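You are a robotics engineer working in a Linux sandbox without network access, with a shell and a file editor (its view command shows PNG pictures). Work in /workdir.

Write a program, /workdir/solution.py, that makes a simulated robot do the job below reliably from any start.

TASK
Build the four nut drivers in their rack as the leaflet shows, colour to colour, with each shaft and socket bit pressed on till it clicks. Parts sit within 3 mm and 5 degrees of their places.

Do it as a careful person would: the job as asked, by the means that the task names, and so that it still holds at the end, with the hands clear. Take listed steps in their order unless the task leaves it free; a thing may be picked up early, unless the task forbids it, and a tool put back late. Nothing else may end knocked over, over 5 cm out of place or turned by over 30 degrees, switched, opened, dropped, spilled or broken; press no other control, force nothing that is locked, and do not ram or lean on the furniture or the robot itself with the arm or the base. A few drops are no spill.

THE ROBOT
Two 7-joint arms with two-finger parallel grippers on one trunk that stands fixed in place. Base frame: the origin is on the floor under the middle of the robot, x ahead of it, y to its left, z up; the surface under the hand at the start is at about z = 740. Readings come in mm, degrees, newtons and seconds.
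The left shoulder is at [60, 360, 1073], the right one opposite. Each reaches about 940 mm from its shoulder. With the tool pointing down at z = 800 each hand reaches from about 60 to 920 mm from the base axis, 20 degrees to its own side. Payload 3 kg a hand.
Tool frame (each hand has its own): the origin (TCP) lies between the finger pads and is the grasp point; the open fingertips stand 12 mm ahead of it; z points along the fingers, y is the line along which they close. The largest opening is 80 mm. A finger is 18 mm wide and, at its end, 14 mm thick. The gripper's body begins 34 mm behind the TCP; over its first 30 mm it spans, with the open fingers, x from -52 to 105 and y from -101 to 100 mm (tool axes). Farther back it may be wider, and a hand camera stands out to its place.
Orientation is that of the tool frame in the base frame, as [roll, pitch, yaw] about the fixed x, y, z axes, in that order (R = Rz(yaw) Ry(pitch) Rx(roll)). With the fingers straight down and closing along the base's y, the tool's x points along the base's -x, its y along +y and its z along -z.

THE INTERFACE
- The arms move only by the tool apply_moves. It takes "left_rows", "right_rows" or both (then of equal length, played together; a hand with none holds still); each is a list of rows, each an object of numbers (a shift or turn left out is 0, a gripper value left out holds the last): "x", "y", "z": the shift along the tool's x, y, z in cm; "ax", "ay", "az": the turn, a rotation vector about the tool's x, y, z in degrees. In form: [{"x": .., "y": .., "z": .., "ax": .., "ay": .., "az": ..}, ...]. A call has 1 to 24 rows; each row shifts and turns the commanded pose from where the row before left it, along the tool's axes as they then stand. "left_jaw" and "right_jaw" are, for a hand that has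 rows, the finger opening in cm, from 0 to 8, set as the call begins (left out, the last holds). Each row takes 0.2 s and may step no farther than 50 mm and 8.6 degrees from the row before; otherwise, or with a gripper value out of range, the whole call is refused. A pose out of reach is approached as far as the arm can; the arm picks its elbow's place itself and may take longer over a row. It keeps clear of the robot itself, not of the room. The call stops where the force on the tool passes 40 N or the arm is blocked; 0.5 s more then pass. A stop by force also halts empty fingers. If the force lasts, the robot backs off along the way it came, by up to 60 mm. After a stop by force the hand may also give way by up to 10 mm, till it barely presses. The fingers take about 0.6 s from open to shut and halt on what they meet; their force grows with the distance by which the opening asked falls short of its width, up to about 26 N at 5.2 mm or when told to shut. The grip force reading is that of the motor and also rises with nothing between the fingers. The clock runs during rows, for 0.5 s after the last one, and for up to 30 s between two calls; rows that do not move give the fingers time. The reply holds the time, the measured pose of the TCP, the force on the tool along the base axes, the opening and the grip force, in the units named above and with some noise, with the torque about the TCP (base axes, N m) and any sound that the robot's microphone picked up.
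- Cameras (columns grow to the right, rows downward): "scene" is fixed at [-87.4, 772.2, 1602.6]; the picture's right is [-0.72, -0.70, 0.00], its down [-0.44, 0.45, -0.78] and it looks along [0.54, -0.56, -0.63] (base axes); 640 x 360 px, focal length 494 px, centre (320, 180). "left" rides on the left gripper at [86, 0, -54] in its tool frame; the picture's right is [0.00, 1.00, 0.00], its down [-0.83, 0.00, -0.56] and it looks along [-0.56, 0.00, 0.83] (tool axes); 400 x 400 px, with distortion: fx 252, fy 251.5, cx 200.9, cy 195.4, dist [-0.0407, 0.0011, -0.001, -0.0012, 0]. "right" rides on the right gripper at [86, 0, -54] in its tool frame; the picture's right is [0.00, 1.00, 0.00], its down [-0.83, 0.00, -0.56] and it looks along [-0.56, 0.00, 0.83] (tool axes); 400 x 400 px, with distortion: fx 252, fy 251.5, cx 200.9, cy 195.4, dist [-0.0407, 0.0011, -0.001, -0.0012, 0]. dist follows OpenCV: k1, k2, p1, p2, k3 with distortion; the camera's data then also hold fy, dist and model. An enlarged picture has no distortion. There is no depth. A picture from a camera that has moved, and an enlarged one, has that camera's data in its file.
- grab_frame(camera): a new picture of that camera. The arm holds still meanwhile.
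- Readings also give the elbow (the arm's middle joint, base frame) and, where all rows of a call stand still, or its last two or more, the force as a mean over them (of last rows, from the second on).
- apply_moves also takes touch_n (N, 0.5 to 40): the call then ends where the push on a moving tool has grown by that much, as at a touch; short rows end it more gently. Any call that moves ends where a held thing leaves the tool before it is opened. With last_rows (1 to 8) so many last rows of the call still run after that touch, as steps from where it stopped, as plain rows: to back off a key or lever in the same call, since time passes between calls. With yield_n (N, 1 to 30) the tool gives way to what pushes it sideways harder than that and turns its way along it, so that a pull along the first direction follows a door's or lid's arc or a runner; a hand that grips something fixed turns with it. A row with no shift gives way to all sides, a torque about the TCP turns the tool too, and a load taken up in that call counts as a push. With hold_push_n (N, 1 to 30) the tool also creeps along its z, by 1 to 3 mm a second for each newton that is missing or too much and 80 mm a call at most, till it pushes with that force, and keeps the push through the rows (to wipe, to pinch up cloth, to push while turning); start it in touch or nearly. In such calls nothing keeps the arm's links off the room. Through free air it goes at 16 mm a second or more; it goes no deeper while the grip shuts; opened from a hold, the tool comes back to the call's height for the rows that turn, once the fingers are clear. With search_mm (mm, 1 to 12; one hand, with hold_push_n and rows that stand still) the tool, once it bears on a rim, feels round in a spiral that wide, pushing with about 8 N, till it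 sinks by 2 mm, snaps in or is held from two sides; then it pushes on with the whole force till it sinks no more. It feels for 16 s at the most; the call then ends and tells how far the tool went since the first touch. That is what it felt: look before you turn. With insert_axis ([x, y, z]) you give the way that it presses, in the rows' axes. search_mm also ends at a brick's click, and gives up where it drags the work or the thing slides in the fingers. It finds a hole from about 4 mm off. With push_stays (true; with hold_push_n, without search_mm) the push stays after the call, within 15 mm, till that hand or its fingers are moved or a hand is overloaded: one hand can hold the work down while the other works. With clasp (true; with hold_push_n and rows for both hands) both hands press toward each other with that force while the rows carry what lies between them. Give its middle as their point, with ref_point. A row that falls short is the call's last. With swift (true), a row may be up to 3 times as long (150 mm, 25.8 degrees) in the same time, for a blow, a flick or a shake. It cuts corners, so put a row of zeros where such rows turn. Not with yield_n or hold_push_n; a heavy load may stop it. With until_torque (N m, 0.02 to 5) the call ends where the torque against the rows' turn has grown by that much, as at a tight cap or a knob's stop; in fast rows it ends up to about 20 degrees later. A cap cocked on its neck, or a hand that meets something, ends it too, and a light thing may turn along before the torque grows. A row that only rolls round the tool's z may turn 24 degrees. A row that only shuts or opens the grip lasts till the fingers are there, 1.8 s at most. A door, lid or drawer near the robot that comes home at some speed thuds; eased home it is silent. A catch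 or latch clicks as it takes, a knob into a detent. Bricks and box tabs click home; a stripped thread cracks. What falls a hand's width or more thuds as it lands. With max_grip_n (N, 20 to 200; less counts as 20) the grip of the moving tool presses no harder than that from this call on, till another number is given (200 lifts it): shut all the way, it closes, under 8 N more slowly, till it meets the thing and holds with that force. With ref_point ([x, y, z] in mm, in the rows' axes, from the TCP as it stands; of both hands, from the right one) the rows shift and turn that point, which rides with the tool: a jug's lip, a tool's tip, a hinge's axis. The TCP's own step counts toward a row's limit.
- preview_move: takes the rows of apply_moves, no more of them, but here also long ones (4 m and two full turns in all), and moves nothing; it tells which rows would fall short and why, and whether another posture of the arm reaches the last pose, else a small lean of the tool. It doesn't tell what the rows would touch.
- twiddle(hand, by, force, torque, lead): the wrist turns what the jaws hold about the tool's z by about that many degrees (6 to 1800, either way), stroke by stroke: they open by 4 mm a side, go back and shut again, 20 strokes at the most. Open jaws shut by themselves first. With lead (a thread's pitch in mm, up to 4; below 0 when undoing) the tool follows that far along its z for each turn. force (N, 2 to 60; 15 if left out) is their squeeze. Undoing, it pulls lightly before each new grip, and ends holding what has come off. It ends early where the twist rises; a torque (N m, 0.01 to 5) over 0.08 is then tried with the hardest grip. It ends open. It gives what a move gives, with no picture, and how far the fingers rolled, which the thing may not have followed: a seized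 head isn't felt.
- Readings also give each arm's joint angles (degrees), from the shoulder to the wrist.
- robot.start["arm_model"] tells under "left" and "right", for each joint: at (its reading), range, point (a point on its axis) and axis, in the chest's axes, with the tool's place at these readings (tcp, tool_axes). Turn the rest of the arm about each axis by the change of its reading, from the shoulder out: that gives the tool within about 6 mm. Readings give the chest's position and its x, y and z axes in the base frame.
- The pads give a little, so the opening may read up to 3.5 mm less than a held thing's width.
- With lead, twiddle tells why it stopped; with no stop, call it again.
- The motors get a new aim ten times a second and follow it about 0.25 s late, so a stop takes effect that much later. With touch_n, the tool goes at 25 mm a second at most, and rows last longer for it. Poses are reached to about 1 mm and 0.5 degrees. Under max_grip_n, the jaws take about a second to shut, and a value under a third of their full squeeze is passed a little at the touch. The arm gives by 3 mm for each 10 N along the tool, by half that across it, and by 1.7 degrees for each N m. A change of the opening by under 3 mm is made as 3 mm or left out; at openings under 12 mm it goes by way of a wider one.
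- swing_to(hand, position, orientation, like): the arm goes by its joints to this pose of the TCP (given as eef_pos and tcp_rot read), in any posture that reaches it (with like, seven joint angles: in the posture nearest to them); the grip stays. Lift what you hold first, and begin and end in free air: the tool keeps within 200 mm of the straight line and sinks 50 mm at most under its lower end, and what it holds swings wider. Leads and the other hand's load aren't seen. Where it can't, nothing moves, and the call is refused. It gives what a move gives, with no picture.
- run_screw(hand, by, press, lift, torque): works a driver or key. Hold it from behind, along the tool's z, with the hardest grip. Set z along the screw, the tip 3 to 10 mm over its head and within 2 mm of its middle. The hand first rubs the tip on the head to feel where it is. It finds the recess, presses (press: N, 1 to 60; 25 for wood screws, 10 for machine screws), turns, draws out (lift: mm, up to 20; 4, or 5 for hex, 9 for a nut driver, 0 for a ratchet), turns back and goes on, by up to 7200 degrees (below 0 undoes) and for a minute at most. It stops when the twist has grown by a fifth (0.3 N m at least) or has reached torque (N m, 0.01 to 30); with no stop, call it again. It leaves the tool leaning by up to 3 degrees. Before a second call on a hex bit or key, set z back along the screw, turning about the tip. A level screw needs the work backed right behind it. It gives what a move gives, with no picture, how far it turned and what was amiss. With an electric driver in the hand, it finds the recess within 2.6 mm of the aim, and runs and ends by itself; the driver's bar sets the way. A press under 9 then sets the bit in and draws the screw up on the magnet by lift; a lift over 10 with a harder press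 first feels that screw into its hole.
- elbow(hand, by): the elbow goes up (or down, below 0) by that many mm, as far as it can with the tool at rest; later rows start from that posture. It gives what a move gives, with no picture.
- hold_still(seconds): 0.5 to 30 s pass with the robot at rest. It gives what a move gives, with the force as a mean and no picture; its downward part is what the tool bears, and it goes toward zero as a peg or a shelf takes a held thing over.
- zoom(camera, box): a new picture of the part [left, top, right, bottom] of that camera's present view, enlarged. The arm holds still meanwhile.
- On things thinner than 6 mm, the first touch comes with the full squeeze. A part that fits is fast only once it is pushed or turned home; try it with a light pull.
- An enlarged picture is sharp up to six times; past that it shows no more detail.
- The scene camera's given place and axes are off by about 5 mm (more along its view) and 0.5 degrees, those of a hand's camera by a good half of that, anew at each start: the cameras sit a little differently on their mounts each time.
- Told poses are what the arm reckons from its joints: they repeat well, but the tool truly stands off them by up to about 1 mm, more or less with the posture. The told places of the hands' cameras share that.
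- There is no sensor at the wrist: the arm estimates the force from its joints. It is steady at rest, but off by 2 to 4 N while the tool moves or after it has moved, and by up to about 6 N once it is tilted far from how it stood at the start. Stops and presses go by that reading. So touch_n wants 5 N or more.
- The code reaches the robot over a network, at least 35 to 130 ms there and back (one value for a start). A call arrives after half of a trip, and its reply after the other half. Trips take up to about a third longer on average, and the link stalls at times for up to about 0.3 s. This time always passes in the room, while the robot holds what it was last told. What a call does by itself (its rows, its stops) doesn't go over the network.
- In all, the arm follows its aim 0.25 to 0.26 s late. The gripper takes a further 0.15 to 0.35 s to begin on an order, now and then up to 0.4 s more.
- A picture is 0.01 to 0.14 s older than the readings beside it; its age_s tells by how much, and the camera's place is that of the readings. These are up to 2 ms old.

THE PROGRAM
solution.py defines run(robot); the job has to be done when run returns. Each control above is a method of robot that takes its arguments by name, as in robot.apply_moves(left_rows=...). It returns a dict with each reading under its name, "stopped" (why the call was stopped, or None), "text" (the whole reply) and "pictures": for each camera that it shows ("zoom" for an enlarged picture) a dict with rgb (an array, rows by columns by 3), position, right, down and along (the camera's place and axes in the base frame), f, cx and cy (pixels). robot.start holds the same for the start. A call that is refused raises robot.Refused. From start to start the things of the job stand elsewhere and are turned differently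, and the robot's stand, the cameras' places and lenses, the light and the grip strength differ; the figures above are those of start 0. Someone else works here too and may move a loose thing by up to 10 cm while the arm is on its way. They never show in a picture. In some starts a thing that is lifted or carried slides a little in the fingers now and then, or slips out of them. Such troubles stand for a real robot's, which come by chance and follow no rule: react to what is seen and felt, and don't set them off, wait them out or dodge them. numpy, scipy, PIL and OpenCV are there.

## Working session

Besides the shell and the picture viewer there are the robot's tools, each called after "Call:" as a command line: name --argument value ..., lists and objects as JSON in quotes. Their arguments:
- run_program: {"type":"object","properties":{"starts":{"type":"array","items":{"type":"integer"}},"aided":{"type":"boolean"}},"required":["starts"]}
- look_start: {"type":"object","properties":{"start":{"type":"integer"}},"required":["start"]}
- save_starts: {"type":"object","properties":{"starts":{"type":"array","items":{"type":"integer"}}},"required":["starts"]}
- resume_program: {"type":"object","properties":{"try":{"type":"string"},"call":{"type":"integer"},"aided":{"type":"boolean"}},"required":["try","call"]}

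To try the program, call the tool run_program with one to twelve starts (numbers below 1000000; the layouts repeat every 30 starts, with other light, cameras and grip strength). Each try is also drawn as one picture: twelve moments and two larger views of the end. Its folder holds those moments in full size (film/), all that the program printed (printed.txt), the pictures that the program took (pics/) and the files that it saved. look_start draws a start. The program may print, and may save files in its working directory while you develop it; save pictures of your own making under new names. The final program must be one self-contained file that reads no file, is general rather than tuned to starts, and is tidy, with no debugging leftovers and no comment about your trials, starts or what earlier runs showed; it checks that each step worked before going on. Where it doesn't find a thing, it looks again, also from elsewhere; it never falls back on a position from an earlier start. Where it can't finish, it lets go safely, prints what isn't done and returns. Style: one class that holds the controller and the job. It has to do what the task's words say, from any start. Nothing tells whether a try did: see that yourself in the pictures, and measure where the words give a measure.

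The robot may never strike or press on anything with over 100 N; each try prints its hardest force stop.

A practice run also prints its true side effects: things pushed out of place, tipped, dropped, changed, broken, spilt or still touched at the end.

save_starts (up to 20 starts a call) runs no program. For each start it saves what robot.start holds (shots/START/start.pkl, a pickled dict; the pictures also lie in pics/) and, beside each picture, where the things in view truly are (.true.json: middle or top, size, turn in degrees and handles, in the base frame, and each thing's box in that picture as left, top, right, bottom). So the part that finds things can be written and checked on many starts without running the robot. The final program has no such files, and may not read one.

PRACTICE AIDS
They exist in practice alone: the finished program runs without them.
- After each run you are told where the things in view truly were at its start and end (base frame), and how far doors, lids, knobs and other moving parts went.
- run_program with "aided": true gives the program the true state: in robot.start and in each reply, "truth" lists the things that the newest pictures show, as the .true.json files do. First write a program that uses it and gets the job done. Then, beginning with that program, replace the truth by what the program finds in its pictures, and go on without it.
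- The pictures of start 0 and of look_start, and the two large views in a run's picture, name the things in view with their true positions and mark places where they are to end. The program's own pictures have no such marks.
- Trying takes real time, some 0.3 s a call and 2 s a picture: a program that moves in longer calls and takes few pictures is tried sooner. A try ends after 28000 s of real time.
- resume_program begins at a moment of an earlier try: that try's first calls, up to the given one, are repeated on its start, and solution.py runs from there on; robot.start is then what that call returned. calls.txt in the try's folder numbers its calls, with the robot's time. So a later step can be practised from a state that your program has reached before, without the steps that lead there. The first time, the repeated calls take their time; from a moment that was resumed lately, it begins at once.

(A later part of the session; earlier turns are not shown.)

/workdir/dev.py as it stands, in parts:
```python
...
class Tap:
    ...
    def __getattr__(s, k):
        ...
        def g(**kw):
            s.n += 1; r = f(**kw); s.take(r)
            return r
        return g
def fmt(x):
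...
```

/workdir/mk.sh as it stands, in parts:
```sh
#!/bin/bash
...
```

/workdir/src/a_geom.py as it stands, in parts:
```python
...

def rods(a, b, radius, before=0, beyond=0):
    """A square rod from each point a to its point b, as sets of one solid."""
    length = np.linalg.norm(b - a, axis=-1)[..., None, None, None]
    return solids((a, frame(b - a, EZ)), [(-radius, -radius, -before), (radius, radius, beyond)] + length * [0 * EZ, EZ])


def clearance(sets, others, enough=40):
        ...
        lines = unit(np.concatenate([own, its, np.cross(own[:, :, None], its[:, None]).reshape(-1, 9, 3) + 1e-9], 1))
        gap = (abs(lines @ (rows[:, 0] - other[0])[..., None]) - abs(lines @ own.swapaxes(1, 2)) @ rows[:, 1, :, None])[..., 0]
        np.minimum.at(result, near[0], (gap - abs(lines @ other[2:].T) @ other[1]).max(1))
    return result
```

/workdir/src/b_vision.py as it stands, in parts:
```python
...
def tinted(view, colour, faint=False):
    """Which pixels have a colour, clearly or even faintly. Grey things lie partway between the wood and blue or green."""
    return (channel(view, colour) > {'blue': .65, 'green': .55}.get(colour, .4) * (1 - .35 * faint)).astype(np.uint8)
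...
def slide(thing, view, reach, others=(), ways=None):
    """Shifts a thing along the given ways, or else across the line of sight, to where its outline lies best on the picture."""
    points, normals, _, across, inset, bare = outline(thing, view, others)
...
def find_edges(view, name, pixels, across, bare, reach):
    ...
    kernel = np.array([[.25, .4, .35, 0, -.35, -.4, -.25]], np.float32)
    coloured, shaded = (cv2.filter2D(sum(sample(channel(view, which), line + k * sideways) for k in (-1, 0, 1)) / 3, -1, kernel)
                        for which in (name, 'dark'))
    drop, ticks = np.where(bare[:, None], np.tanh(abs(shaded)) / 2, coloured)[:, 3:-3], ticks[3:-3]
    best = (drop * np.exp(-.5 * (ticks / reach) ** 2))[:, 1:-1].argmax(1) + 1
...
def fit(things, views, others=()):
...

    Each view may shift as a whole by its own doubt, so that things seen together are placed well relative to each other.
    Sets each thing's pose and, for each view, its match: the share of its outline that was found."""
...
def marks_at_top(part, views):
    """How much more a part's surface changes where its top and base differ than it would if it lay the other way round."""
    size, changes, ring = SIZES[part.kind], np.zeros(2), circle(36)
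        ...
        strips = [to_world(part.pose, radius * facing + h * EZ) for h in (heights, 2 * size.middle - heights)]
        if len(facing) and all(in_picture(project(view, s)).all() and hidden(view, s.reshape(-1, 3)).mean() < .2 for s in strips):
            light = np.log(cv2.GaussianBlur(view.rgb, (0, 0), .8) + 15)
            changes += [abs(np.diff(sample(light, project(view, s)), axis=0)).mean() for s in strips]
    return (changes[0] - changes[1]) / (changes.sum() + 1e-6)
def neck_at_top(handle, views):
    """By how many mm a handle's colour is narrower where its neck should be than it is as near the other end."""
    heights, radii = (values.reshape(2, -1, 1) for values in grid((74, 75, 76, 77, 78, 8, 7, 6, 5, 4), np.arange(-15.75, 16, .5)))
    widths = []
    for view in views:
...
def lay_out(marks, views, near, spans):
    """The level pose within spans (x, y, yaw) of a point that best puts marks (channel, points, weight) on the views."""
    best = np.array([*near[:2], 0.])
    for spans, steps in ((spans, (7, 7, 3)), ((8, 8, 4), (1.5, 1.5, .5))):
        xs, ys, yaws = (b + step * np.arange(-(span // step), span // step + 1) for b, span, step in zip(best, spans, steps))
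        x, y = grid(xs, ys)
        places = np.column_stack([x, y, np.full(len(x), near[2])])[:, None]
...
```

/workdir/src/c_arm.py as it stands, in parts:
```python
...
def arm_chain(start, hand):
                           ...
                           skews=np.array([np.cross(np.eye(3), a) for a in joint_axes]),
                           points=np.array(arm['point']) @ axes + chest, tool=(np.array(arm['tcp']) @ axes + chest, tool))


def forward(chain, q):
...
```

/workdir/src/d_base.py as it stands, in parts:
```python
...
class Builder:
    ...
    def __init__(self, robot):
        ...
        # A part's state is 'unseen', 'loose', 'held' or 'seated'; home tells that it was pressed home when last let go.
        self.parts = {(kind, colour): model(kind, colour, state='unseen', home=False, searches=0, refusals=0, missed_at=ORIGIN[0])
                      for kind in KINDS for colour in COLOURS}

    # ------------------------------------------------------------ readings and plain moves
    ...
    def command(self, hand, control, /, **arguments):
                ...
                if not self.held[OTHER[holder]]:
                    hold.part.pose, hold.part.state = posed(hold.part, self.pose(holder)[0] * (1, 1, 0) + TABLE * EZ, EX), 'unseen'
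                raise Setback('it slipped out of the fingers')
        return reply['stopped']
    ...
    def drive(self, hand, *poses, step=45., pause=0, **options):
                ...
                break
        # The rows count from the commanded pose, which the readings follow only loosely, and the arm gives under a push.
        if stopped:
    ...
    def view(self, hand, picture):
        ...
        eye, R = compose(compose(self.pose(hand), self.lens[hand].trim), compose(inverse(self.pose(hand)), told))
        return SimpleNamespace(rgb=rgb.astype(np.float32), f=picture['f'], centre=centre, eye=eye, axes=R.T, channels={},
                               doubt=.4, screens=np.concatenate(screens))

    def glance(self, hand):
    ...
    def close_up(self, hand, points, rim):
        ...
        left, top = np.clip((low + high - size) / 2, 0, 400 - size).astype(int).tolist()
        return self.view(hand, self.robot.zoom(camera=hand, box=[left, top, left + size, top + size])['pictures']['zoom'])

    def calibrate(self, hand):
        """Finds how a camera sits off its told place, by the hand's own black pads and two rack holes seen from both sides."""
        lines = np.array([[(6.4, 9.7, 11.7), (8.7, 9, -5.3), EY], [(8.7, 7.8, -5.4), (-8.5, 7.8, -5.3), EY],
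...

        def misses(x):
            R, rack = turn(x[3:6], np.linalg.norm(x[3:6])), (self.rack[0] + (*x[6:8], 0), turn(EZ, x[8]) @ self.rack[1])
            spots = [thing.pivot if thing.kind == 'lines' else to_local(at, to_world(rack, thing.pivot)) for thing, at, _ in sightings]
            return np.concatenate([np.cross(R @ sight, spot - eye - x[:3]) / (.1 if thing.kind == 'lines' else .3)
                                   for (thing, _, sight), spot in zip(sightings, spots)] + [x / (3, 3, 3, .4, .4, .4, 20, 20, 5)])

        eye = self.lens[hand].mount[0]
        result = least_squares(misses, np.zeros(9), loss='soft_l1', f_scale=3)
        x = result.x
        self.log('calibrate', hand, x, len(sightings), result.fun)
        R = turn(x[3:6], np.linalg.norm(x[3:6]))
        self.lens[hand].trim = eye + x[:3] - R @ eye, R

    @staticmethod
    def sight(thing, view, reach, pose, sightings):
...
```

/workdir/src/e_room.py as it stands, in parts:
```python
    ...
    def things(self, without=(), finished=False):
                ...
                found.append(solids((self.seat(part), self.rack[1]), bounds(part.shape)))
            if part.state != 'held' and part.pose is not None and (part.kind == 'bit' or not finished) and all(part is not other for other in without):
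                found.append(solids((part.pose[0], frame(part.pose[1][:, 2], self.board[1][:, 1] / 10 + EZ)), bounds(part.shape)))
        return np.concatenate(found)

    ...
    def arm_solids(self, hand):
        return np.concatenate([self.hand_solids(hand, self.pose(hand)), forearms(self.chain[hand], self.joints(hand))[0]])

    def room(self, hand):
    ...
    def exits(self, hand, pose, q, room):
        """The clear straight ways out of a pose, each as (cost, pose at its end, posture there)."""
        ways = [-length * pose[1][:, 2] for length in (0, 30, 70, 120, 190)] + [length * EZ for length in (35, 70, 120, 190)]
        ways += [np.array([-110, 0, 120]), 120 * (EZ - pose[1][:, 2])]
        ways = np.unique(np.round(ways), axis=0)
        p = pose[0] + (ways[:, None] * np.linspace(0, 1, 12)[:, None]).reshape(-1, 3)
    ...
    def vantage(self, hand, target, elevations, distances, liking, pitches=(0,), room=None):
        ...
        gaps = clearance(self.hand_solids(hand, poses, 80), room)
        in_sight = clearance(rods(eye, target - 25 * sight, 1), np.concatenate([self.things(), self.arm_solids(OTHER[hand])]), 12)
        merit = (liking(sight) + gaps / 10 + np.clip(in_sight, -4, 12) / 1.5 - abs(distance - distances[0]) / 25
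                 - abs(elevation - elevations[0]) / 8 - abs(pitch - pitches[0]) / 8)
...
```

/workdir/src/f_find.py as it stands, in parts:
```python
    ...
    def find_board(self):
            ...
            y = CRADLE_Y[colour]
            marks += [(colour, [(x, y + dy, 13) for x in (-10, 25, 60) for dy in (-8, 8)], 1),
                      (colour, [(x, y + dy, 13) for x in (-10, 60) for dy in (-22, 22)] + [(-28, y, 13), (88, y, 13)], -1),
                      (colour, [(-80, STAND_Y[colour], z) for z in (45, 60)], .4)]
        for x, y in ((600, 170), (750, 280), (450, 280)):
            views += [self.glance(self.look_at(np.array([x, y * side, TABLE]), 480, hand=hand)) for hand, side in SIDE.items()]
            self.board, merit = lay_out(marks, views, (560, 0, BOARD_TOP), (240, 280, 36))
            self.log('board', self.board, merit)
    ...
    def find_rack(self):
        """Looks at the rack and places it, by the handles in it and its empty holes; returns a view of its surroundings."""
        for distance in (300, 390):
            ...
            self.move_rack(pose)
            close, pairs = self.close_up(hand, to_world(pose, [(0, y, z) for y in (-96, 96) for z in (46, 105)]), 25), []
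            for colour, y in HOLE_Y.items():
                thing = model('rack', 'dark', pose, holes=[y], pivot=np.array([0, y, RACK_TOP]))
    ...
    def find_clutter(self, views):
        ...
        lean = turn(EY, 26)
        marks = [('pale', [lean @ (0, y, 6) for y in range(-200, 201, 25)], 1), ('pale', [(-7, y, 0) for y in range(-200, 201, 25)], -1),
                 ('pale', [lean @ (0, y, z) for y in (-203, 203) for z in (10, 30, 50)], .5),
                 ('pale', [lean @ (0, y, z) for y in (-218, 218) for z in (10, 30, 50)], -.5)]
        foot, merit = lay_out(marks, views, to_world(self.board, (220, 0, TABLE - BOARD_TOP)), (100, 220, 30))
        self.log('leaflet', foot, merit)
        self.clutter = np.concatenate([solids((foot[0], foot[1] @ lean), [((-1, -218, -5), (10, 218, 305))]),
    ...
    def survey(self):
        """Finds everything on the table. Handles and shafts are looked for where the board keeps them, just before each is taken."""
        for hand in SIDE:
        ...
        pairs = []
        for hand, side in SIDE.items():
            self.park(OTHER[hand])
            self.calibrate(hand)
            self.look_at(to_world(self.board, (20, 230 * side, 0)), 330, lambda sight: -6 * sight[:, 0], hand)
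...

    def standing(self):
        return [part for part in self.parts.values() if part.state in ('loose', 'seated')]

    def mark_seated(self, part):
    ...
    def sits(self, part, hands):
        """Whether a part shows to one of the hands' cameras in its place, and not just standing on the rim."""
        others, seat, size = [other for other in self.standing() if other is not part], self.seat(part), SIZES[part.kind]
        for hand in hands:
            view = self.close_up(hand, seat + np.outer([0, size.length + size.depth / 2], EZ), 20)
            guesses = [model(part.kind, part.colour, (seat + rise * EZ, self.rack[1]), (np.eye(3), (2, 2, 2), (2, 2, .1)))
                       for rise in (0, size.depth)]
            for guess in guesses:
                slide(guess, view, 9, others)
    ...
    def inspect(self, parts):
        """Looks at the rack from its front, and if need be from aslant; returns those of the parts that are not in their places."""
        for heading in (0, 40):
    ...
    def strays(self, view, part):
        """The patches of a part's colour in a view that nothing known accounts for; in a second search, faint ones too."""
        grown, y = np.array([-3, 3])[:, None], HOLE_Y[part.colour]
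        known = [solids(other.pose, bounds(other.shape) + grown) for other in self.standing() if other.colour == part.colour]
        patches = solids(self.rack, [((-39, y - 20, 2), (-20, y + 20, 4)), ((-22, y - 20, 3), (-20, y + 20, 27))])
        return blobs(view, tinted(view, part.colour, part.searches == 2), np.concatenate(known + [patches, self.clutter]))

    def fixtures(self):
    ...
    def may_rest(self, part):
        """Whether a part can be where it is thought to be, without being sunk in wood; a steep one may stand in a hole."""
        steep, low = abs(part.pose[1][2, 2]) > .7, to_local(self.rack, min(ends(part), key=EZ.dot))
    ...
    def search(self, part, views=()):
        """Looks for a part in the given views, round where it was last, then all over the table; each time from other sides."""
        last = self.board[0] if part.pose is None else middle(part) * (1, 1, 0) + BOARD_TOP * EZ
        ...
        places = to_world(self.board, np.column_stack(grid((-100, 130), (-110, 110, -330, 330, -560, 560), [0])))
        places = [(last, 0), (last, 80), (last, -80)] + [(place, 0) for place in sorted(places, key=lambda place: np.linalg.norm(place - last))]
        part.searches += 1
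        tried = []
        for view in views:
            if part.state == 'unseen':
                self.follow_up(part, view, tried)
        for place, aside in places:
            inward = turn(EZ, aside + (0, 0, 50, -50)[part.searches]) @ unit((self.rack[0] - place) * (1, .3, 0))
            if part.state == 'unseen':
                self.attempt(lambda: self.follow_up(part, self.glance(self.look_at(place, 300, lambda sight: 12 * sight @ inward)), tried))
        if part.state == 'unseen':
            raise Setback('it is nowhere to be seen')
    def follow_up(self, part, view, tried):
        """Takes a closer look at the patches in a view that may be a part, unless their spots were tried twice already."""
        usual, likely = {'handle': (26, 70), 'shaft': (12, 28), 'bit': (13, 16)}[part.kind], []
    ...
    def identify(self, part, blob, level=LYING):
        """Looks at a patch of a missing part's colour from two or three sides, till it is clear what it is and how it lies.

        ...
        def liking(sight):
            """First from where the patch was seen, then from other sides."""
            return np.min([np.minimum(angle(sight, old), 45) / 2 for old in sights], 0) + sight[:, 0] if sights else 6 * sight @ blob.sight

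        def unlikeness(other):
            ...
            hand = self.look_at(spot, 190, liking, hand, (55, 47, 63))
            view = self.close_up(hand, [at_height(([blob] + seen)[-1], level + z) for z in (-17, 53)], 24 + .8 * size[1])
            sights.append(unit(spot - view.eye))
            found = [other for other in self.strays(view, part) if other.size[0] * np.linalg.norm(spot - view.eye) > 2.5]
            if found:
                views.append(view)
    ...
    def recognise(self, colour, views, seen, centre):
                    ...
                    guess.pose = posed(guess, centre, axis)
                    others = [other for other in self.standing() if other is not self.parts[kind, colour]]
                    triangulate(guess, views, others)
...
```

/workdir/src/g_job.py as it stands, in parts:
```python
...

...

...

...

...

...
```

```bash
cd /workdir && cp -r src old/src_031b && cat ed.py && cat > /tmp/e.py <<'E'
from ed import *
sub('a_geom', """    return solids((a, frame(b - a, EZ)), [(-radius, -radius, -before), (radius, radius, beyond)] + length * [0 * EZ, EZ])
""", """    return solids((a, frame(b - a, EZ)), [(-radius, -radius, 0), (radius, radius, 0)] + length * [0 * EZ, EZ])
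""")
sub('a_geom', "def rods(a, b, radius, before=0, beyond=0):", "def rods(a, b, radius):")
sub('a_geom', """        gap = (abs(lines @ (rows[:, 0] - other[0])[..., None]) - abs(lines @ own.swapaxes(1, 2)) @ rows[:, 1, :, None])[..., 0]
        np.minimum.at(result, near[0], (gap - abs(lines @ other[2:].T) @ other[1]).max(1))
""", """        gap = abs(lines @ (rows[:, 0] - other[0])[..., None]) - abs(lines @ own.swapaxes(1, 2)) @ rows[:, 1, :, None]
        np.minimum.at(result, near[0], (gap[..., 0] - abs(lines @ other[2:].T) @ other[1]).max(1))
""")
sub('b_vision', """Which pixels have a colour, clearly or even faintly. Grey things lie partway between the wood and blue or green.""",
    """Which pixels have a colour, clearly or even faintly. Grey lies partway between the wood and blue or green.""")
sub('b_vision', """Shifts a thing along the given ways, or else across the line of sight, to where its outline lies best on the picture.""",
    """Shifts a thing along the given ways, or else across the line of sight, to where its outline fits best.""")
sub('b_vision', """    coloured, shaded = (cv2.filter2D(sum(sample(channel(view, which), line + k * sideways) for k in (-1, 0, 1)) / 3, -1, kernel)
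                        for which in (name, 'dark'))
""", """    strips = (sum(sample(channel(view, which), line + k * sideways) for k in (-1, 0, 1)) for which in (name, 'dark'))
    coloured, shaded = (cv2.filter2D(strip / 3, -1, kernel) for strip in strips)
""")
sub('b_vision', "Each view may shift as a whole by its own doubt, so that things seen together are placed well relative to each other.",
    "Each view may shift as a whole by its own doubt, so things seen together are placed well relative to each other.")
sub('b_vision', "How much more a part's surface changes where its top and base differ than it would if it lay the other way round.",
    "How much more a part's surface changes where its top has marks than it does as near the other end.")
sub('b_vision', """        if len(facing) and all(in_picture(project(view, s)).all() and hidden(view, s.reshape(-1, 3)).mean() < .2 for s in strips):
""", """        if len(facing) and all(in_picture(project(view, s)).all() and hidden(view, s.reshape(-1, 3)).mean() < .2
                               for s in strips):
""")
sub('b_vision', """    heights, radii = (values.reshape(2, -1, 1) for values in grid((74, 75, 76, 77, 78, 8, 7, 6, 5, 4), np.arange(-15.75, 16, .5)))
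""", """    heights, radii = np.reshape(grid((74, 75, 76, 77, 78, 8, 7, 6, 5, 4), np.arange(-15.75, 16, .5)), (2, 2, -1, 1))
""")
sub('b_vision', "The level pose within spans (x, y, yaw) of a point that best puts marks (channel, points, weight) on the views.",
    "The level pose within spans (x, y, yaw) of a point that best fits marks (channel, points, weight) to views.")
sub('b_vision', """        xs, ys, yaws = (b + step * np.arange(-(span // step), span // step + 1) for b, span, step in zip(best, spans, steps))
""", """        xs, ys, yaws = (value + step * np.arange(-(span // step), span // step + 1)
                        for value, span, step in zip(best, spans, steps))
""")
sub('c_arm', """                           points=np.array(arm['point']) @ axes + chest, tool=(np.array(arm['tcp']) @ axes + chest, tool))
""", """                           points=np.array(arm['point']) @ axes + chest,
                           tool=(np.array(arm['tcp']) @ axes + chest, tool))
""")
sub('d_base', """        self.parts = {(kind, colour): model(kind, colour, state='unseen', home=False, searches=0, refusals=0, missed_at=ORIGIN[0])
                      for kind in KINDS for colour in COLOURS}
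""", """        fresh = dict(state='unseen', home=False, searches=0, refusals=0, missed_at=ORIGIN[0])
        self.parts = {(kind, colour): model(kind, colour, **fresh) for kind in KINDS for colour in COLOURS}
""")
sub('d_base', """                    hold.part.pose, hold.part.state = posed(hold.part, self.pose(holder)[0] * (1, 1, 0) + TABLE * EZ, EX), 'unseen'
""", """                    below = self.pose(holder)[0] * (1, 1, 0) + TABLE * EZ
                    hold.part.pose, hold.part.state = posed(hold.part, below, EX), 'unseen'
""")
sub('d_base', "# The rows count from the commanded pose, which the readings follow only loosely, and the arm gives under a push.",
    "# The rows count from the commanded pose, which the readings follow loosely, and the arm gives under a push.")
sub('d_base', """        return SimpleNamespace(rgb=rgb.astype(np.float32), f=picture['f'], centre=centre, eye=eye, axes=R.T, channels={},
                               doubt=.4, screens=np.concatenate(screens))
""", """        return SimpleNamespace(rgb=rgb.astype(np.float32), f=picture['f'], centre=centre, eye=eye, axes=R.T,
                               channels={}, doubt=.4, screens=np.concatenate(screens))
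""")
sub('d_base', """        return self.view(hand, self.robot.zoom(camera=hand, box=[left, top, left + size, top + size])['pictures']['zoom'])
""", """        reply = self.robot.zoom(camera=hand, box=[left, top, left + size, top + size])
        return self.view(hand, reply['pictures']['zoom'])
""")
sub('d_base', "Finds how a camera sits off its told place, by the hand's own black pads and two rack holes seen from both sides.",
    "Finds how a camera sits off its told place, by the hand's own pads and two rack holes seen from two sides.")
sub('d_base', """        def misses(x):
            R, rack = turn(x[3:6], np.linalg.norm(x[3:6])), (self.rack[0] + (*x[6:8], 0), turn(EZ, x[8]) @ self.rack[1])
            spots = [thing.pivot if thing.kind == 'lines' else to_local(at, to_world(rack, thing.pivot)) for thing, at, _ in sightings]
            return np.concatenate([np.cross(R @ sight, spot - eye - x[:3]) / (.1 if thing.kind == 'lines' else .3)
                                   for (thing, _, sight), spot in zip(sightings, spots)] + [x / (3, 3, 3, .4, .4, .4, 20, 20, 5)])

        eye = self.lens[hand].mount[0]
        result = least_squares(misses, np.zeros(9), loss='soft_l1', f_scale=3)
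        x = result.x
        self.log('calibrate', hand, x, len(sightings), result.fun)
""", """        def misses(x):
            \"\"\"How badly the sightings fit, given the camera's shift and turn and the rack's level shift and turn.\"\"\"
            R, rows = turn(x[3:6], np.linalg.norm(x[3:6])), []
            rack = self.rack[0] + (*x[6:8], 0), turn(EZ, x[8]) @ self.rack[1]
            for thing, at, sight in sightings:
                is_pad = thing.kind == 'lines'
                spot = thing.pivot if is_pad else to_local(at, to_world(rack, thing.pivot))
                rows.append(np.cross(R @ sight, spot - eye - x[:3]) / (.1 if is_pad else .3))
            return np.concatenate(rows + [x / (3, 3, 3, .4, .4, .4, 20, 20, 5)])

        eye = self.lens[hand].mount[0]
        x = least_squares(misses, np.zeros(9), loss='soft_l1', f_scale=3).x
        self.log('calibrate', hand, x, len(sightings))
""")
sub('e_room', """            if part.state != 'held' and part.pose is not None and (part.kind == 'bit' or not finished) and all(part is not other for other in without):
                found.append(solids((part.pose[0], frame(part.pose[1][:, 2], self.board[1][:, 1] / 10 + EZ)), bounds(part.shape)))
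""", """            gone = part.state == 'held' or finished and part.kind != 'bit' or any(part is other for other in without)
            if part.pose is not None and not gone:
                square = frame(part.pose[1][:, 2], self.board[1][:, 1] / 10 + EZ)
                found.append(solids((part.pose[0], square), bounds(part.shape)))
""")
sub('e_room', """        return np.concatenate([self.hand_solids(hand, self.pose(hand)), forearms(self.chain[hand], self.joints(hand))[0]])
""", """        forearm = forearms(self.chain[hand], self.joints(hand))[0]
        return np.concatenate([self.hand_solids(hand, self.pose(hand)), forearm])
""")
sub('e_room', """        ways = [-length * pose[1][:, 2] for length in (0, 30, 70, 120, 190)] + [length * EZ for length in (35, 70, 120, 190)]
        ways += [np.array([-110, 0, 120]), 120 * (EZ - pose[1][:, 2])]
""", """        ways = [-length * pose[1][:, 2] for length in (0, 30, 70, 120, 190)]
        ways += [length * EZ for length in (35, 70, 120, 190)] + [120 * EZ - 110 * EX, 120 * (EZ - pose[1][:, 2])]
""")
sub('e_room', """        in_sight = clearance(rods(eye, target - 25 * sight, 1), np.concatenate([self.things(), self.arm_solids(OTHER[hand])]), 12)
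""", """        screens = np.concatenate([self.things(), self.arm_solids(OTHER[hand])])
        in_sight = clearance(rods(eye, target - 25 * sight, 1), screens, 12)
""")
sub('f_find', """            marks += [(colour, [(x, y + dy, 13) for x in (-10, 25, 60) for dy in (-8, 8)], 1),
                      (colour, [(x, y + dy, 13) for x in (-10, 60) for dy in (-22, 22)] + [(-28, y, 13), (88, y, 13)], -1),
                      (colour, [(-80, STAND_Y[colour], z) for z in (45, 60)], .4)]
""", """            on = [(x, y + dy, 13) for x in (-10, 25, 60) for dy in (-8, 8)]
            off = [(x, y + dy, 13) for x in (-10, 60) for dy in (-22, 22)] + [(-28, y, 13), (88, y, 13)]
            marks += [(colour, on, 1), (colour, off, -1), (colour, [(-80, STAND_Y[colour], z) for z in (45, 60)], .4)]
""")
sub('f_find', """            views += [self.glance(self.look_at(np.array([x, y * side, TABLE]), 480, hand=hand)) for hand, side in SIDE.items()]
""", """            for hand, side in SIDE.items():
                views.append(self.glance(self.look_at(np.array([x, y * side, TABLE]), 480, hand=hand)))
""")
sub('f_find', "Looks at the rack and places it, by the handles in it and its empty holes; returns a view of its surroundings.",
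    "Places the rack by the handles in it and its empty holes; returns a view of its surroundings.")
sub('f_find', """            close, pairs = self.close_up(hand, to_world(pose, [(0, y, z) for y in (-96, 96) for z in (46, 105)]), 25), []
""", """            corners = to_world(pose, [(0, y, z) for y in (-96, 96) for z in (46, 105)])
            close, pairs = self.close_up(hand, corners, 25), []
""")
sub('f_find', """        marks = [('pale', [lean @ (0, y, 6) for y in range(-200, 201, 25)], 1), ('pale', [(-7, y, 0) for y in range(-200, 201, 25)], -1),
""", """        marks = [('pale', [lean @ (0, y, 6) for y in range(-200, 201, 25)], 1),
                 ('pale', [(-7, y, 0) for y in range(-200, 201, 25)], -1),
""")
sub('f_find', "Finds everything on the table. Handles and shafts are looked for where the board keeps them, just before each is taken.",
    "Finds everything on the table. Each shaft is looked for in its stand later on, just before it is taken.")
sub('f_find', """        others, seat, size = [other for other in self.standing() if other is not part], self.seat(part), SIZES[part.kind]
""", """        others, seat, size = self.standing(part), self.seat(part), SIZES[part.kind]
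        doubt = np.eye(3), (2, 2, 2), (2, 2, .1)
""")
sub('f_find', """            guesses = [model(part.kind, part.colour, (seat + rise * EZ, self.rack[1]), (np.eye(3), (2, 2, 2), (2, 2, .1)))
                       for rise in (0, size.depth)]
""", """            guesses = [model(part.kind, part.colour, (seat + up * EZ, self.rack[1]), doubt) for up in (0, size.depth)]
""")
sub('f_find', """    def standing(self):
        return [part for part in self.parts.values() if part.state in ('loose', 'seated')]
""", """    def standing(self, but=None):
        return [part for part in self.parts.values() if part.state in ('loose', 'seated') and part is not but]
""")
sub('f_find', """                    others = [other for other in self.standing() if other is not self.parts[kind, colour]]
                    triangulate(guess, views, others)
""", """                    triangulate(guess, views, self.standing(self.parts[kind, colour]))
""")
sub('f_find', "fit([best], views, [other for other in self.standing() if other is not part])", "fit([best], views, self.standing(part))")
sub('f_find', "Looks at the rack from its front, and if need be from aslant; returns those of the parts that are not in their places.",
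    "Looks at the rack from its front, and if need be from aslant; returns the parts that are not in place.")
sub('f_find', "The patches of a part's colour in a view that nothing known accounts for; in a second search, faint ones too.",
    "The patches of a part's colour that nothing known accounts for; in a second search, faint ones too.")
sub('f_find', """        known = [solids(other.pose, bounds(other.shape) + grown) for other in self.standing() if other.colour == part.colour]
""", """        alike = [other for other in self.standing() if other.colour == part.colour]
        known = [solids(other.pose, bounds(other.shape) + grown) for other in alike]
""")
sub('f_find', """        return blobs(view, tinted(view, part.colour, part.searches == 2), np.concatenate(known + [patches, self.clutter]))
""", """        mask = tinted(view, part.colour, faint=part.searches == 2)
        return blobs(view, mask, np.concatenate(known + [patches, self.clutter]))
""")
sub('f_find', "Whether a part can be where it is thought to be, without being sunk in wood; a steep one may stand in a hole.",
    "Whether a part can be where it is thought to be, not sunk in wood; a steep one may stand in a hole.")
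sub('f_find', "Looks for a part in the given views, round where it was last, then all over the table; each time from other sides.",
    "Looks for a part in the given views, round where it was last, then all over; each time from other sides.")
sub('f_find', """        places = [(last, 0), (last, 80), (last, -80)] + [(place, 0) for place in sorted(places, key=lambda place: np.linalg.norm(place - last))]
        part.searches += 1
        tried = []
""", """        places = sorted(places, key=lambda place: np.linalg.norm(place - last))
        part.searches += 1
        tried = []

        def scan(place, aside):
            inward = turn(EZ, aside + (0, 0, 50, -50)[part.searches]) @ unit((self.rack[0] - place) * (1, .3, 0))
            self.follow_up(part, self.glance(self.look_at(place, 300, lambda sight: 12 * sight @ inward)), tried)

""")
sub('f_find', """        for place, aside in places:
            inward = turn(EZ, aside + (0, 0, 50, -50)[part.searches]) @ unit((self.rack[0] - place) * (1, .3, 0))
            if part.state == 'unseen':
                self.attempt(lambda: self.follow_up(part, self.glance(self.look_at(place, 300, lambda sight: 12 * sight @ inward)), tried))
""", """        for look in [(last, 0), (last, 80), (last, -80)] + [(place, 0) for place in places]:
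            if part.state == 'unseen':
                self.attempt(scan, *look)
""")
sub('f_find', "Takes a closer look at the patches in a view that may be a part, unless their spots were tried twice already.",
    "Takes a closer look at the patches in a view that may be a part, at each spot twice at most.")
sub('f_find', "Looks at a patch of a missing part's colour from two or three sides, till it is clear what it is and how it lies.",
    "Looks at a patch of a missing part's colour from up to three sides, to tell what it is and how it lies.")
sub('f_find', """            return np.min([np.minimum(angle(sight, old), 45) / 2 for old in sights], 0) + sight[:, 0] if sights else 6 * sight @ blob.sight
""", """            if not sights:
                return 6 * sight @ blob.sight
            return np.min([np.minimum(angle(sight, old), 45) / 2 for old in sights], 0) + sight[:, 0]
""")
sub('f_find', """            view = self.close_up(hand, [at_height(([blob] + seen)[-1], level + z) for z in (-17, 53)], 24 + .8 * size[1])
            sights.append(unit(spot - view.eye))
            found = [other for other in self.strays(view, part) if other.size[0] * np.linalg.norm(spot - view.eye) > 2.5]
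""", """            latest = seen[-1] if seen else blob
            view = self.close_up(hand, [at_height(latest, level + z) for z in (-17, 53)], 24 + .8 * size[1])
            sights.append(unit(spot - view.eye))
            found = [patch for patch in self.strays(view, part) if patch.size[0] * np.linalg.norm(spot - view.eye) > 2.5]
""")
sub('f_find', """        best = max(guesses, key=lambda g: quality(g) + (.05 * np.clip(neck_at_top(g, views), -2, 0) if g.kind == 'handle' else 0))
""", """        necks = [np.clip(neck_at_top(guess, views), -2, 0) if guess.kind == 'handle' else 0 for guess in guesses]
        best = guesses[np.argmax([quality(guess) + .05 * neck for guess, neck in zip(guesses, necks)])]
""")
sub('f_find', """            at, axis = np.array([*at[:2], floor + (size.middle if axis[2] > 0 else size.length - size.middle)]), EZ * np.sign(axis[2])
""", """            rise = size.middle if axis[2] > 0 else size.length - size.middle
            at, axis = np.array([*at[:2], floor + rise]), EZ * np.sign(axis[2])
""")
sub('g_job', """Ways to grip a resting part, as arrays: the tool's pose, the way that it may stay back from there and how far,
        the merit, the height gripped, the width there, and the width that the fingers have to straddle.""",
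    """Ways to grip a resting part, as arrays: the tool's pose, which way and how far it may stay back from there,
        the merit, the height gripped, the width there, and the width that the fingers have to straddle.""")
sub('g_job', """            heading, pitch, aside = grid(range(0, 360, 15), *([[0], [0]] if direct else [pitches, (0, -3, 3, -6, 6, -10, 10)]))
""", """            leeway = ([0], [0]) if direct else (pitches, (0, -3, 3, -6, 6, -10, 10))
            heading, pitch, aside = grid(range(0, 360, 15), *leeway)
""")
sub('g_job', """            deep[deep] = clearance(solids(some(shifted(poses, back[:, None] * up), deep), closing[deep]), room[low], 2) < 1.35
""", """            trial = some(shifted(poses, back[:, None] * up), deep)
            deep[deep] = clearance(solids(trial, closing[deep]), room[low], 2) < 1.35
""")
sub('g_job', """        for sets, others, factor in ((solids(poses, closing), ~low, 4), (swept[:, :2], ~low, 1), (swept[:, 2:], slice(None), 1)):
            gaps[gaps > 2] = np.minimum(gaps[gaps > 2], factor * clearance(sets[gaps > 2], room[others], 12))
        worth = worth - (6 - gap) ** 2 / 3 + 5 * np.log(np.maximum(gaps, 1) / 12) - back / 3 - angle(poses[1][..., 2], -EZ) / 12
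""", """        checks = (solids(poses, closing), room[~low], 4), (swept[:, :2], room[~low], 1), (swept[:, 2:], room, 1)
        for sets, others, factor in checks:
            gaps[gaps > 2] = np.minimum(gaps[gaps > 2], factor * clearance(sets[gaps > 2], others, 12))
        worth = (worth - (6 - gap) ** 2 / 3 + 5 * np.log(np.maximum(gaps, 1) / 12) - back / 3
                 - angle(poses[1][..., 2], -EZ) / 12)
""")
sub('g_job', """            merit = np.where(gaps > 2, worth - np.linalg.norm(poses[0] - self.chain[hand].points[0], axis=1) / 150, -np.inf)
""", """            stretch = np.linalg.norm(poses[0] - self.chain[hand].points[0], axis=1)
            merit = np.where(gaps > 2, worth - stretch / 150, -np.inf)
""")
sub('g_job', """        return best if best or direct or finished or pitches is ALL_PITCHES else self.plan(part, False, False, ALL_PITCHES)
""", """        if best or direct or finished or pitches is ALL_PITCHES:
            return best
        return self.plan(part, False, pitches=ALL_PITCHES)
""")
sub('g_job', """            return clearance(self.hand_solids(hand, (p + steps * way, np.tile(R, (len(steps), 1, 1)))), self.things(), 4).sum()
""", """            poses = p + steps * way, np.tile(R, (len(steps), 1, 1))
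            return clearance(self.hand_solids(hand, poses), self.things(), 4).sum()
""")
sub('g_job', """        self.held[hand] = SimpleNamespace(part=part, grip=(base, frame(axis, EY + EZ)), chances=1 + (part.kind == 'shaft'))
""", """        chances = 2 if part.kind == 'shaft' else 1
        self.held[hand] = SimpleNamespace(part=part, grip=(base, frame(axis, EY + EZ)), chances=chances)
""")
sub('g_job', """        fetch = [self.ease(h, again, merit, room, 200) + self.docking(h if standing and axis[2] < 0 else OTHER[h], part)[1] for h in SIDE]
""", """        upright = standing and axis[2] < 0
        fetch = [self.ease(h, again, merit, room, 200) + self.docking(h if upright else OTHER[h], part)[1] for h in SIDE]
""")
sub('g_job', """        pose = shifted(pose, -EZ * min(0, clearance(solids(pose, gripper_boxes(self.width(hand)))[None], self.ground())[0]))
""", """        gap = clearance(solids(pose, gripper_boxes(self.width(hand)))[None], self.ground())[0]
        pose = shifted(pose, -EZ * min(0, gap))
""")
sub('g_job', """The best way to push a lying part by one end into the open: the hand, its pose at that end, and two directions,
        along the part and on from there. None if there is none.""",
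    """The best way to push a lying part by one end into the open, or None: the hand, its pose at that end,
        the direction along the part, and the push from there.""")
sub('g_job', """        end, aside, veer, stroke, yaw, pitch = grid((-1, 1), (0, -6, 6, -9, 9), (0, -12, 12, -25, 25), (40, 85, 130), (0, 180), range(-36, 37, 6))
""", """        end, aside, veer, stroke, yaw, pitch = grid((-1, 1), (0, -6, 6, -9, 9), (0, -12, 12, -25, 25), (40, 85, 130),
                                                    (0, 180), range(-36, 37, 6))
""")
sub('g_job', """        R, rise = frame(-EZ, along) @ turn(EZ, yaw) @ turn(EY, pitch), floor - centre[2] + 2.2 + 9 * abs(np.sin(np.radians(pitch)))
        touch = backed((centre - along * (length / 2 + 14) + aside[:, None] * np.cross(EZ, along) + np.outer(rise, EZ), R), 12)
""", """        rise = floor - centre[2] + 2.2 + 9 * abs(np.sin(np.radians(pitch)))
        tips = centre - along * (length / 2 + 14) + aside[:, None] * np.cross(EZ, along) + np.outer(rise, EZ)
        touch = backed((tips, frame(-EZ, along) @ turn(EZ, yaw) @ turn(EY, pitch)), 12)
""")
sub('g_job', """        for share in np.linspace(0, 1, 7):
            gaps[clearance(solids(shifted(body, share * push), bounds(part.shape)), walls) < before - 1.5] = 0
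        for poses in [backed(start, by) for by in (HOVER, 20, 0)] + [shifted(touch, share * push) for share in np.linspace(0, 1, 7)]:
            gaps[gaps > 1.5] = np.minimum(gaps[gaps > 1.5], clearance(solids(some(poses, gaps > 1.5), gripper_boxes(0)), room, 12))
""", """        stages = [share * push for share in np.linspace(0, 1, 7)]
        for stage in stages:
            gaps[clearance(solids(shifted(body, stage), bounds(part.shape)), walls) < before - 1.5] = 0
        for poses in [backed(start, by) for by in (HOVER, 20, 0)] + [shifted(touch, stage) for stage in stages]:
            clear = gaps > 1.5
            gaps[clear] = np.minimum(gaps[clear], clearance(solids(some(poses, clear), gripper_boxes(0)), room, 12))
""")
sub('g_job', "The best poses for a hand to hold out its part to the other one: low, near, and well back from the table's edges.",
    "The best poses for a hand to hold out its part to the other: low, near, and back from the table's edges.")
sub('g_job', """        x, y, z, heading, pitch = grid(range(-130, 71, 50), range(-360, 361, 60), (135, 160, 190, 230, 270, 310), (90, 70, 50), (88, 75, 60))
        poses = to_world(self.board, np.column_stack([x, y, z])), turn(EZ, -SIDE[giver] * heading) @ turn(EY, -pitch) @ DOWN
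""", """        x, y, z, heading, pitch = grid(range(-130, 71, 50), range(-360, 361, 60), (135, 160, 190, 230, 270, 310),
                                       (90, 70, 50), (88, 75, 60))
        R = turn(EZ, -SIDE[giver] * heading) @ turn(EY, -pitch) @ DOWN
        poses = to_world(self.board, np.column_stack([x, y, z])), R
""")
sub('g_job', """            takes = compose(compose(poses, grip), (SIZES[part.kind].top_grip * EZ, frame(-EZ, side * np.cross(EZ, grip[1][1]))))
""", """            take = SIZES[part.kind].top_grip * EZ, frame(-EZ, side * np.cross(EZ, grip[1][1]))
            takes = compose(compose(poses, grip), take)
""")
sub('g_job', """                result[k] = merit[k] - (corners[:, 2].max() - corners[3, 2] + corners[[0, 3], 0].min() - corners[:, 0].min()) / 25
""", """                higher, nearer = corners[:, 2].max() - corners[3, 2], corners[[0, 3], 0].min() - corners[:, 0].min()
                result[k] = merit[k] - (higher + nearer) / 25
""")
sub('g_job', """            mouth = np.array([0, HOLE_Y[part.colour], RACK_TOP])
            return model('rack', 'dark', self.rack, (np.eye(3), (2, 2, .2), (.05, .05, .05)), holes=[mouth[1]], pivot=mouth), mouth
        thing = model('handle' if part.kind == 'shaft' else 'driver', part.colour, self.parts['handle', part.colour].pose,
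                      (np.eye(3), (2, 2, .5), (1.5, 1.5, .1)))
""", """            mouth, doubt = np.array([0, HOLE_Y[part.colour], RACK_TOP]), (np.eye(3), (2, 2, .2), (.05, .05, .05))
            return model('rack', 'dark', self.rack, doubt, holes=[mouth[1]], pivot=mouth), mouth
        kind, doubt = 'handle' if part.kind == 'shaft' else 'driver', (np.eye(3), (2, 2, .5), (1.5, 1.5, .1))
        thing = model(kind, part.colour, self.parts['handle', part.colour].pose, doubt)
""")
sub('g_job', "Takes the other hand's camera to where it sees a point under this hand from the side; returns the hands that see it.",
    "Takes the other camera to where it sees a point under a hand from the side; returns the hands that see it.")
sub('g_job', """        straight = part.kind == 'handle' and clearance(rods(mouth + 40 * EZ, mouth + 41 * EZ + way, 25)[None], self.things())[0] > 0
""", """        lane = rods(mouth + 40 * EZ, mouth + 41 * EZ + way, 25)
        straight = part.kind == 'handle' and clearance(lane[None], self.things())[0] > 0
""")
sub('g_job', "With empty hands, looks afresh at the rack if that is in doubt, and for each part whose place is not known.",
    "With empty hands, looks afresh at the rack if that is in doubt, and for each part that is lost.")
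sub('g_job', "# The handles are taken from left to right, which lets each be carried low; other parts go in from the middle out.",
    "# Handles are taken from left to right, which lets each be carried low; the rest go in from the middle out.")
sub('g_job', """                    if part.state in ('loose', 'held') and part.refusals < 2 and all(lower.state == 'seated' for lower in below):
""", """                    ready = all(lower.state == 'seated' for lower in below)
                    if ready and part.state in ('loose', 'held') and part.refusals < 2:
""")
sub('g_job', """        print(f'Not in place: {", ".join(self.missing())}.' if self.missing() else 'All four nut drivers are built in their rack.')
""", """        missing = ', '.join(self.missing())
        print(f'Not in place: {missing}.' if missing else 'All four nut drivers are built in their rack.')
""")
E
PYTHONPATH=. python /tmp/e.py; grep -n "rods(" src/*.py | cut -c1-170; for f in src/*.py; do awk -v f=$f 'length($0)>120 && $0 !~ /self\.(log|say)\(/ {print f":"NR":"length($0)": "$0}' $f; done
```

```text
import re
def sub(f, a, b, n=1):
    f='/workdir/src/'+f+'.py'; s=open(f).read(); assert s.count(a)>=1, (f,a)
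    if n==1: assert s.count(a)==1, (f,a,s.count(a))
    open(f,'w').write(s.replace(a,b))
def func(f, name, new, indent='    '):
    f='/workdir/src/'+f+'.py'; s=open(f).read()
    m=re.search(r'(?ms)^(%s@staticmethod\n)?%sdef %s\(.*?(?=^%s(def |@|# ---)|^class |\Z)'%(indent,indent,name,indent), s); assert m, name
    tail=re.search(r'\n*\Z', m.group(0)).group(0)
    open(f,'w').write(s[:m.start()]+(new.strip('\n')+tail if new else '')+s[m.end():])
src/a_geom.py:184:def rods(a, b, radius):
src/e_room.py:126:        in_sight = clearance(rods(eye, target - 25 * sight, 1), screens, 12)
src/f_find.py:179:        return clearance(rods(*ends(part), 1)[None], wood)[0] > -2.5
src/g_job.py:232:        core = rods(*ends(part), .7 * part.shape[1, 1])
src/g_job.py:440:        lane = rods(mouth + 40 * EZ, mouth + 41 * EZ + way, 25)
src/f_find.py:247:121:             found = [patch for patch in self.strays(view, part) if patch.size[0] * np.linalg.norm(spot - view.eye) > 2.5]
src/g_job.py:189:121:         fetch = [self.ease(h, again, merit, room, 200) + self.docking(h if upright else OTHER[h], part)[1] for h in SIDE]
```

```bash
cd /workdir && cat > /tmp/e.py <<'E'
from ed import *
sub('f_find', "found = [patch for patch in self.strays(view, part) if patch.size[0] * np.linalg.norm(spot - view.eye) > 2.5]",
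 "found = [b for b in self.strays(view, part) if b.size[0] * np.linalg.norm(spot - view.eye) > 2.5]")
sub('g_job', """        fetch = [self.ease(h, again, merit, room, 200) + self.docking(h if upright else OTHER[h], part)[1] for h in SIDE]
""", """        fetch = [self.ease(taker, again, merit, room, 200) + self.docking(taker if upright else OTHER[taker], part)[1]
                 for taker in SIDE]
""")
E
PYTHONPATH=. python /tmp/e.py
cat > final.py <<'E'
"""Builds final/solution.py from src, without the development log lines, and checks it."""
import glob, re, ast, builtins, os, sys
text = ''.join(open(f).read() for f in sorted(glob.glob('src/*.py')))
text = ''.join(l for l in text.splitlines(True) if not re.match(r'\s*self\.(log|say)\(', l))
text = text.rstrip('\n') + '\n\n\ndef run(robot):\n    Builder(robot).work()\n'
tree = ast.parse(text)
assert not re.search(r'self\.(log|say)\b|traceback|pickle|open\(', text)
# names that are assigned but never read, names that are read but never bound, unused definitions
top = {n.id for s in tree.body if isinstance(s, ast.Assign) for t in s.targets for n in ast.walk(t) if isinstance(n, ast.Name)}
top |= {s.name for s in tree.body if isinstance(s, (ast.FunctionDef, ast.ClassDef))}
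top |= {(a.asname or a.name) for s in tree.body if isinstance(s, (ast.Import, ast.ImportFrom)) for a in s.names}
reads = {n.id for n in ast.walk(tree) if isinstance(n, ast.Name) and isinstance(n.ctx, ast.Load)}
attrs = {n.attr for n in ast.walk(tree) if isinstance(n, ast.Attribute) and isinstance(n.ctx, ast.Load)}
print('unused top', top - reads)
funcs = [s for s in tree.body if isinstance(s, ast.FunctionDef)]
methods = [m for s in tree.body if isinstance(s, ast.ClassDef) for m in s.body if isinstance(m, ast.FunctionDef)]
print('unused methods', [m.name for m in methods if m.name not in attrs])
for f in funcs + methods:
    st = {n.id for n in ast.walk(f) if isinstance(n, ast.Name) and isinstance(n.ctx, ast.Store)}
    st |= {n.arg for n in ast.walk(f) if isinstance(n, ast.arg)} | {n.name for n in ast.walk(f) if isinstance(n, (ast.FunctionDef, ast.ExceptHandler)) and n is not f}
    ld = {n.id for n in ast.walk(f) if isinstance(n, ast.Name) and isinstance(n.ctx, ast.Load)}
    if st - ld - {'_', 'self', None}: print(f.name, 'unused', st - ld - {'_', 'self', None})
    if ld - st - top - set(dir(builtins)): print(f.name, 'UNBOUND', ld - st - top - set(dir(builtins)))
selfs = {n.attr for n in ast.walk(tree) if isinstance(n, ast.Attribute) and isinstance(n.value, ast.Name) and n.value.id == 'self'}
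stored = {n.attr for n in ast.walk(tree) if isinstance(n, ast.Attribute) and isinstance(n.ctx, ast.Store)}
print('self attrs unknown', selfs - stored - {m.name for m in methods}); print('stored never read', stored - attrs)
print('long', [i + 1 for i, l in enumerate(text.splitlines()) if len(l) > 120], 'lines', text.count('\n'))
os.makedirs('final', exist_ok=True); open('final/solution.py', 'w').write(text)
E
python final.py; sed -n '/def attempt/,/return False/p' final/solution.py
```

```text
unused top {'run'}
unused methods ['__init__']
find_clutter unused {'merit'}
self attrs unknown set()
stored never read set()
long [] lines 1905
    def attempt(self, step, *arguments):
        """Runs a step; tells whether it worked. If not, says why and gets the hands clear."""
        try:
            step(*arguments)
            return True
        except Exception as why:
            about = [f' with the {c} {k}' for (k, c), part in self.parts.items() if arguments and arguments[0] is part]
            print(f'Setback{"".join(about)}: {why}.')
        if step != self.back_off:
            self.attempt(self.back_off)
        return False
```

```bash
cd /workdir && cat > /tmp/e.py <<'E'
from ed import *
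sub('f_find', "foot, merit = lay_out(marks, views, to_world(self.board, (220, 0, TABLE - BOARD_TOP)), (100, 220, 30))",
 "foot = lay_out(marks, views, to_world(self.board, (220, 0, TABLE - BOARD_TOP)), (100, 220, 30))[0]")
sub('f_find', "self.log('leaflet', foot, merit)", "self.log('leaflet', foot)")
E
PYTHONPATH=. python /tmp/e.py
python - <<'E'
s=open('dev.py').read()
s=s.replace("s.n += 1; r = f(**kw); s.take(r)\n", "s.n += 1; r = f(**kw); s.take(r)\n            if r.get('stopped') and 'changed by as much' not in r['stopped']: print('#%d v0 t%.0f STOPPED:' % (s.n, r['t']), k, r['stopped'], r['left_contact_force'], r['right_contact_force'], file=LOG, flush=True)\n")
open('dev.py','w').write(s)
E
python final.py; ./mk.sh x5.py; cat x5.py
```

```text
unused top {'run'}
unused methods ['__init__']
self attrs unknown set()
stored never read set()
long [] lines 1905
def run(robot):
    d = Dev(robot)
    try: d.work()
    except Exception: traceback.print_exc(file=LOG); traceback.print_exc()
    print(' '.join('%s%s:%s' % (c[0], k[0], p.state) for (k, c), p in d.parts.items() if p.state != 'seated'), 't', d.now['t'], 'cpu', time.process_time())
```

Call:
run_program --starts '[68]' --aided true

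```text
start 68: the program ran to its end; ended at 951 s after 638 calls; force stops 0; side effects: none; picture: runs/032_start68/film.png
truly, at the start (base frame, mm): red driver handle middle [480.0, -345.0, 762.0], turned -90.0 degrees; yellow driver handle middle [480.0, 140.0, 762.0], turned -90.0 degrees; green driver handle middle [480.0, -280.0, 762.0], turned -90.0 degrees; blue driver handle middle [480.0, 205.0, 762.0], turned -90.0 degrees; red driver shaft middle [370.0, 90.0, 800.0], turned -90.0 degrees; red socket bit middle [417.0, -96.0, 755.0], turned -71.0 degrees; yellow driver shaft middle [370.0, -10.0, 800.0], turned -90.0 degrees; yellow socket bit middle [557.0, -297.0, 756.0], turned -155.0 degrees; green driver shaft middle [370.0, 140.0, 800.0], turned -90.0 degrees; green socket bit middle [376.0, -201.0, 757.0], turned -24.0 degrees; blue driver shaft middle [370.0, 40.0, 800.0], turned -90.0 degrees; blue socket bit middle [275.0, -202.0, 749.0], turned -30.0 degrees; driver rack middle [495.0, -70.0, 772.0], turned -90.0 degrees; driver board middle [450.0, -70.0, 762.0], turned -90.0 degrees; nut driver leaflet middle [696.0, 26.0, 873.0], turned -91.0 degrees; yellow t-shirt middle [723.0, -520.0, 772.0], its own corners (two of the hem, then the upper outer ends) [[644.0, -525.0, 741.0], [716.0, -516.0, 741.0], [772.0, -619.0, 741.0], [669.0, -444.0, 741.0]], the middle of its top edge [807.0, -543.0, 745.0], 20% lying open
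truly, at the end (base frame, mm): red driver handle middle [495.0, 27.0, 808.0], turned 161.0 degrees; yellow driver handle middle [495.0, -38.0, 808.0], turned 61.0 degrees; green driver handle middle [495.0, -101.0, 808.0], turned 140.0 degrees; blue driver handle middle [496.0, -166.0, 808.0], turned 60.0 degrees; red driver shaft middle [495.0, 27.0, 870.0], turned 95.0 degrees; red socket bit middle [495.0, 27.0, 923.0], turned 13.0 degrees; yellow driver shaft middle [495.0, -38.0, 870.0], turned -103.0 degrees; yellow socket bit middle [495.0, -38.0, 923.0], turned 81.0 degrees; green driver shaft middle [495.0, -101.0, 870.0], turned 77.0 degrees; green socket bit middle [495.0, -101.0, 923.0], turned -9.0 degrees; blue driver shaft middle [496.0, -166.0, 870.0], turned -135.0 degrees; blue socket bit middle [496.0, -166.0, 923.0], turned 143.0 degrees; new gear middle [590.0, -800.0, 767.0], turned -90.0 degrees; yellow t-shirt middle [723.0, -520.0, 772.0], its own corners (two of the hem, then the upper outer ends) [[644.0, -525.0, 741.0], [716.0, -516.0, 741.0], [772.0, -619.0, 741.0], [669.0, -444.0, 741.0]], the middle of its top edge [807.0, -543.0, 745.0], 20% lying open
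All four nut drivers are built in their rack.
 t 950.8 cpu 104.730161063
```

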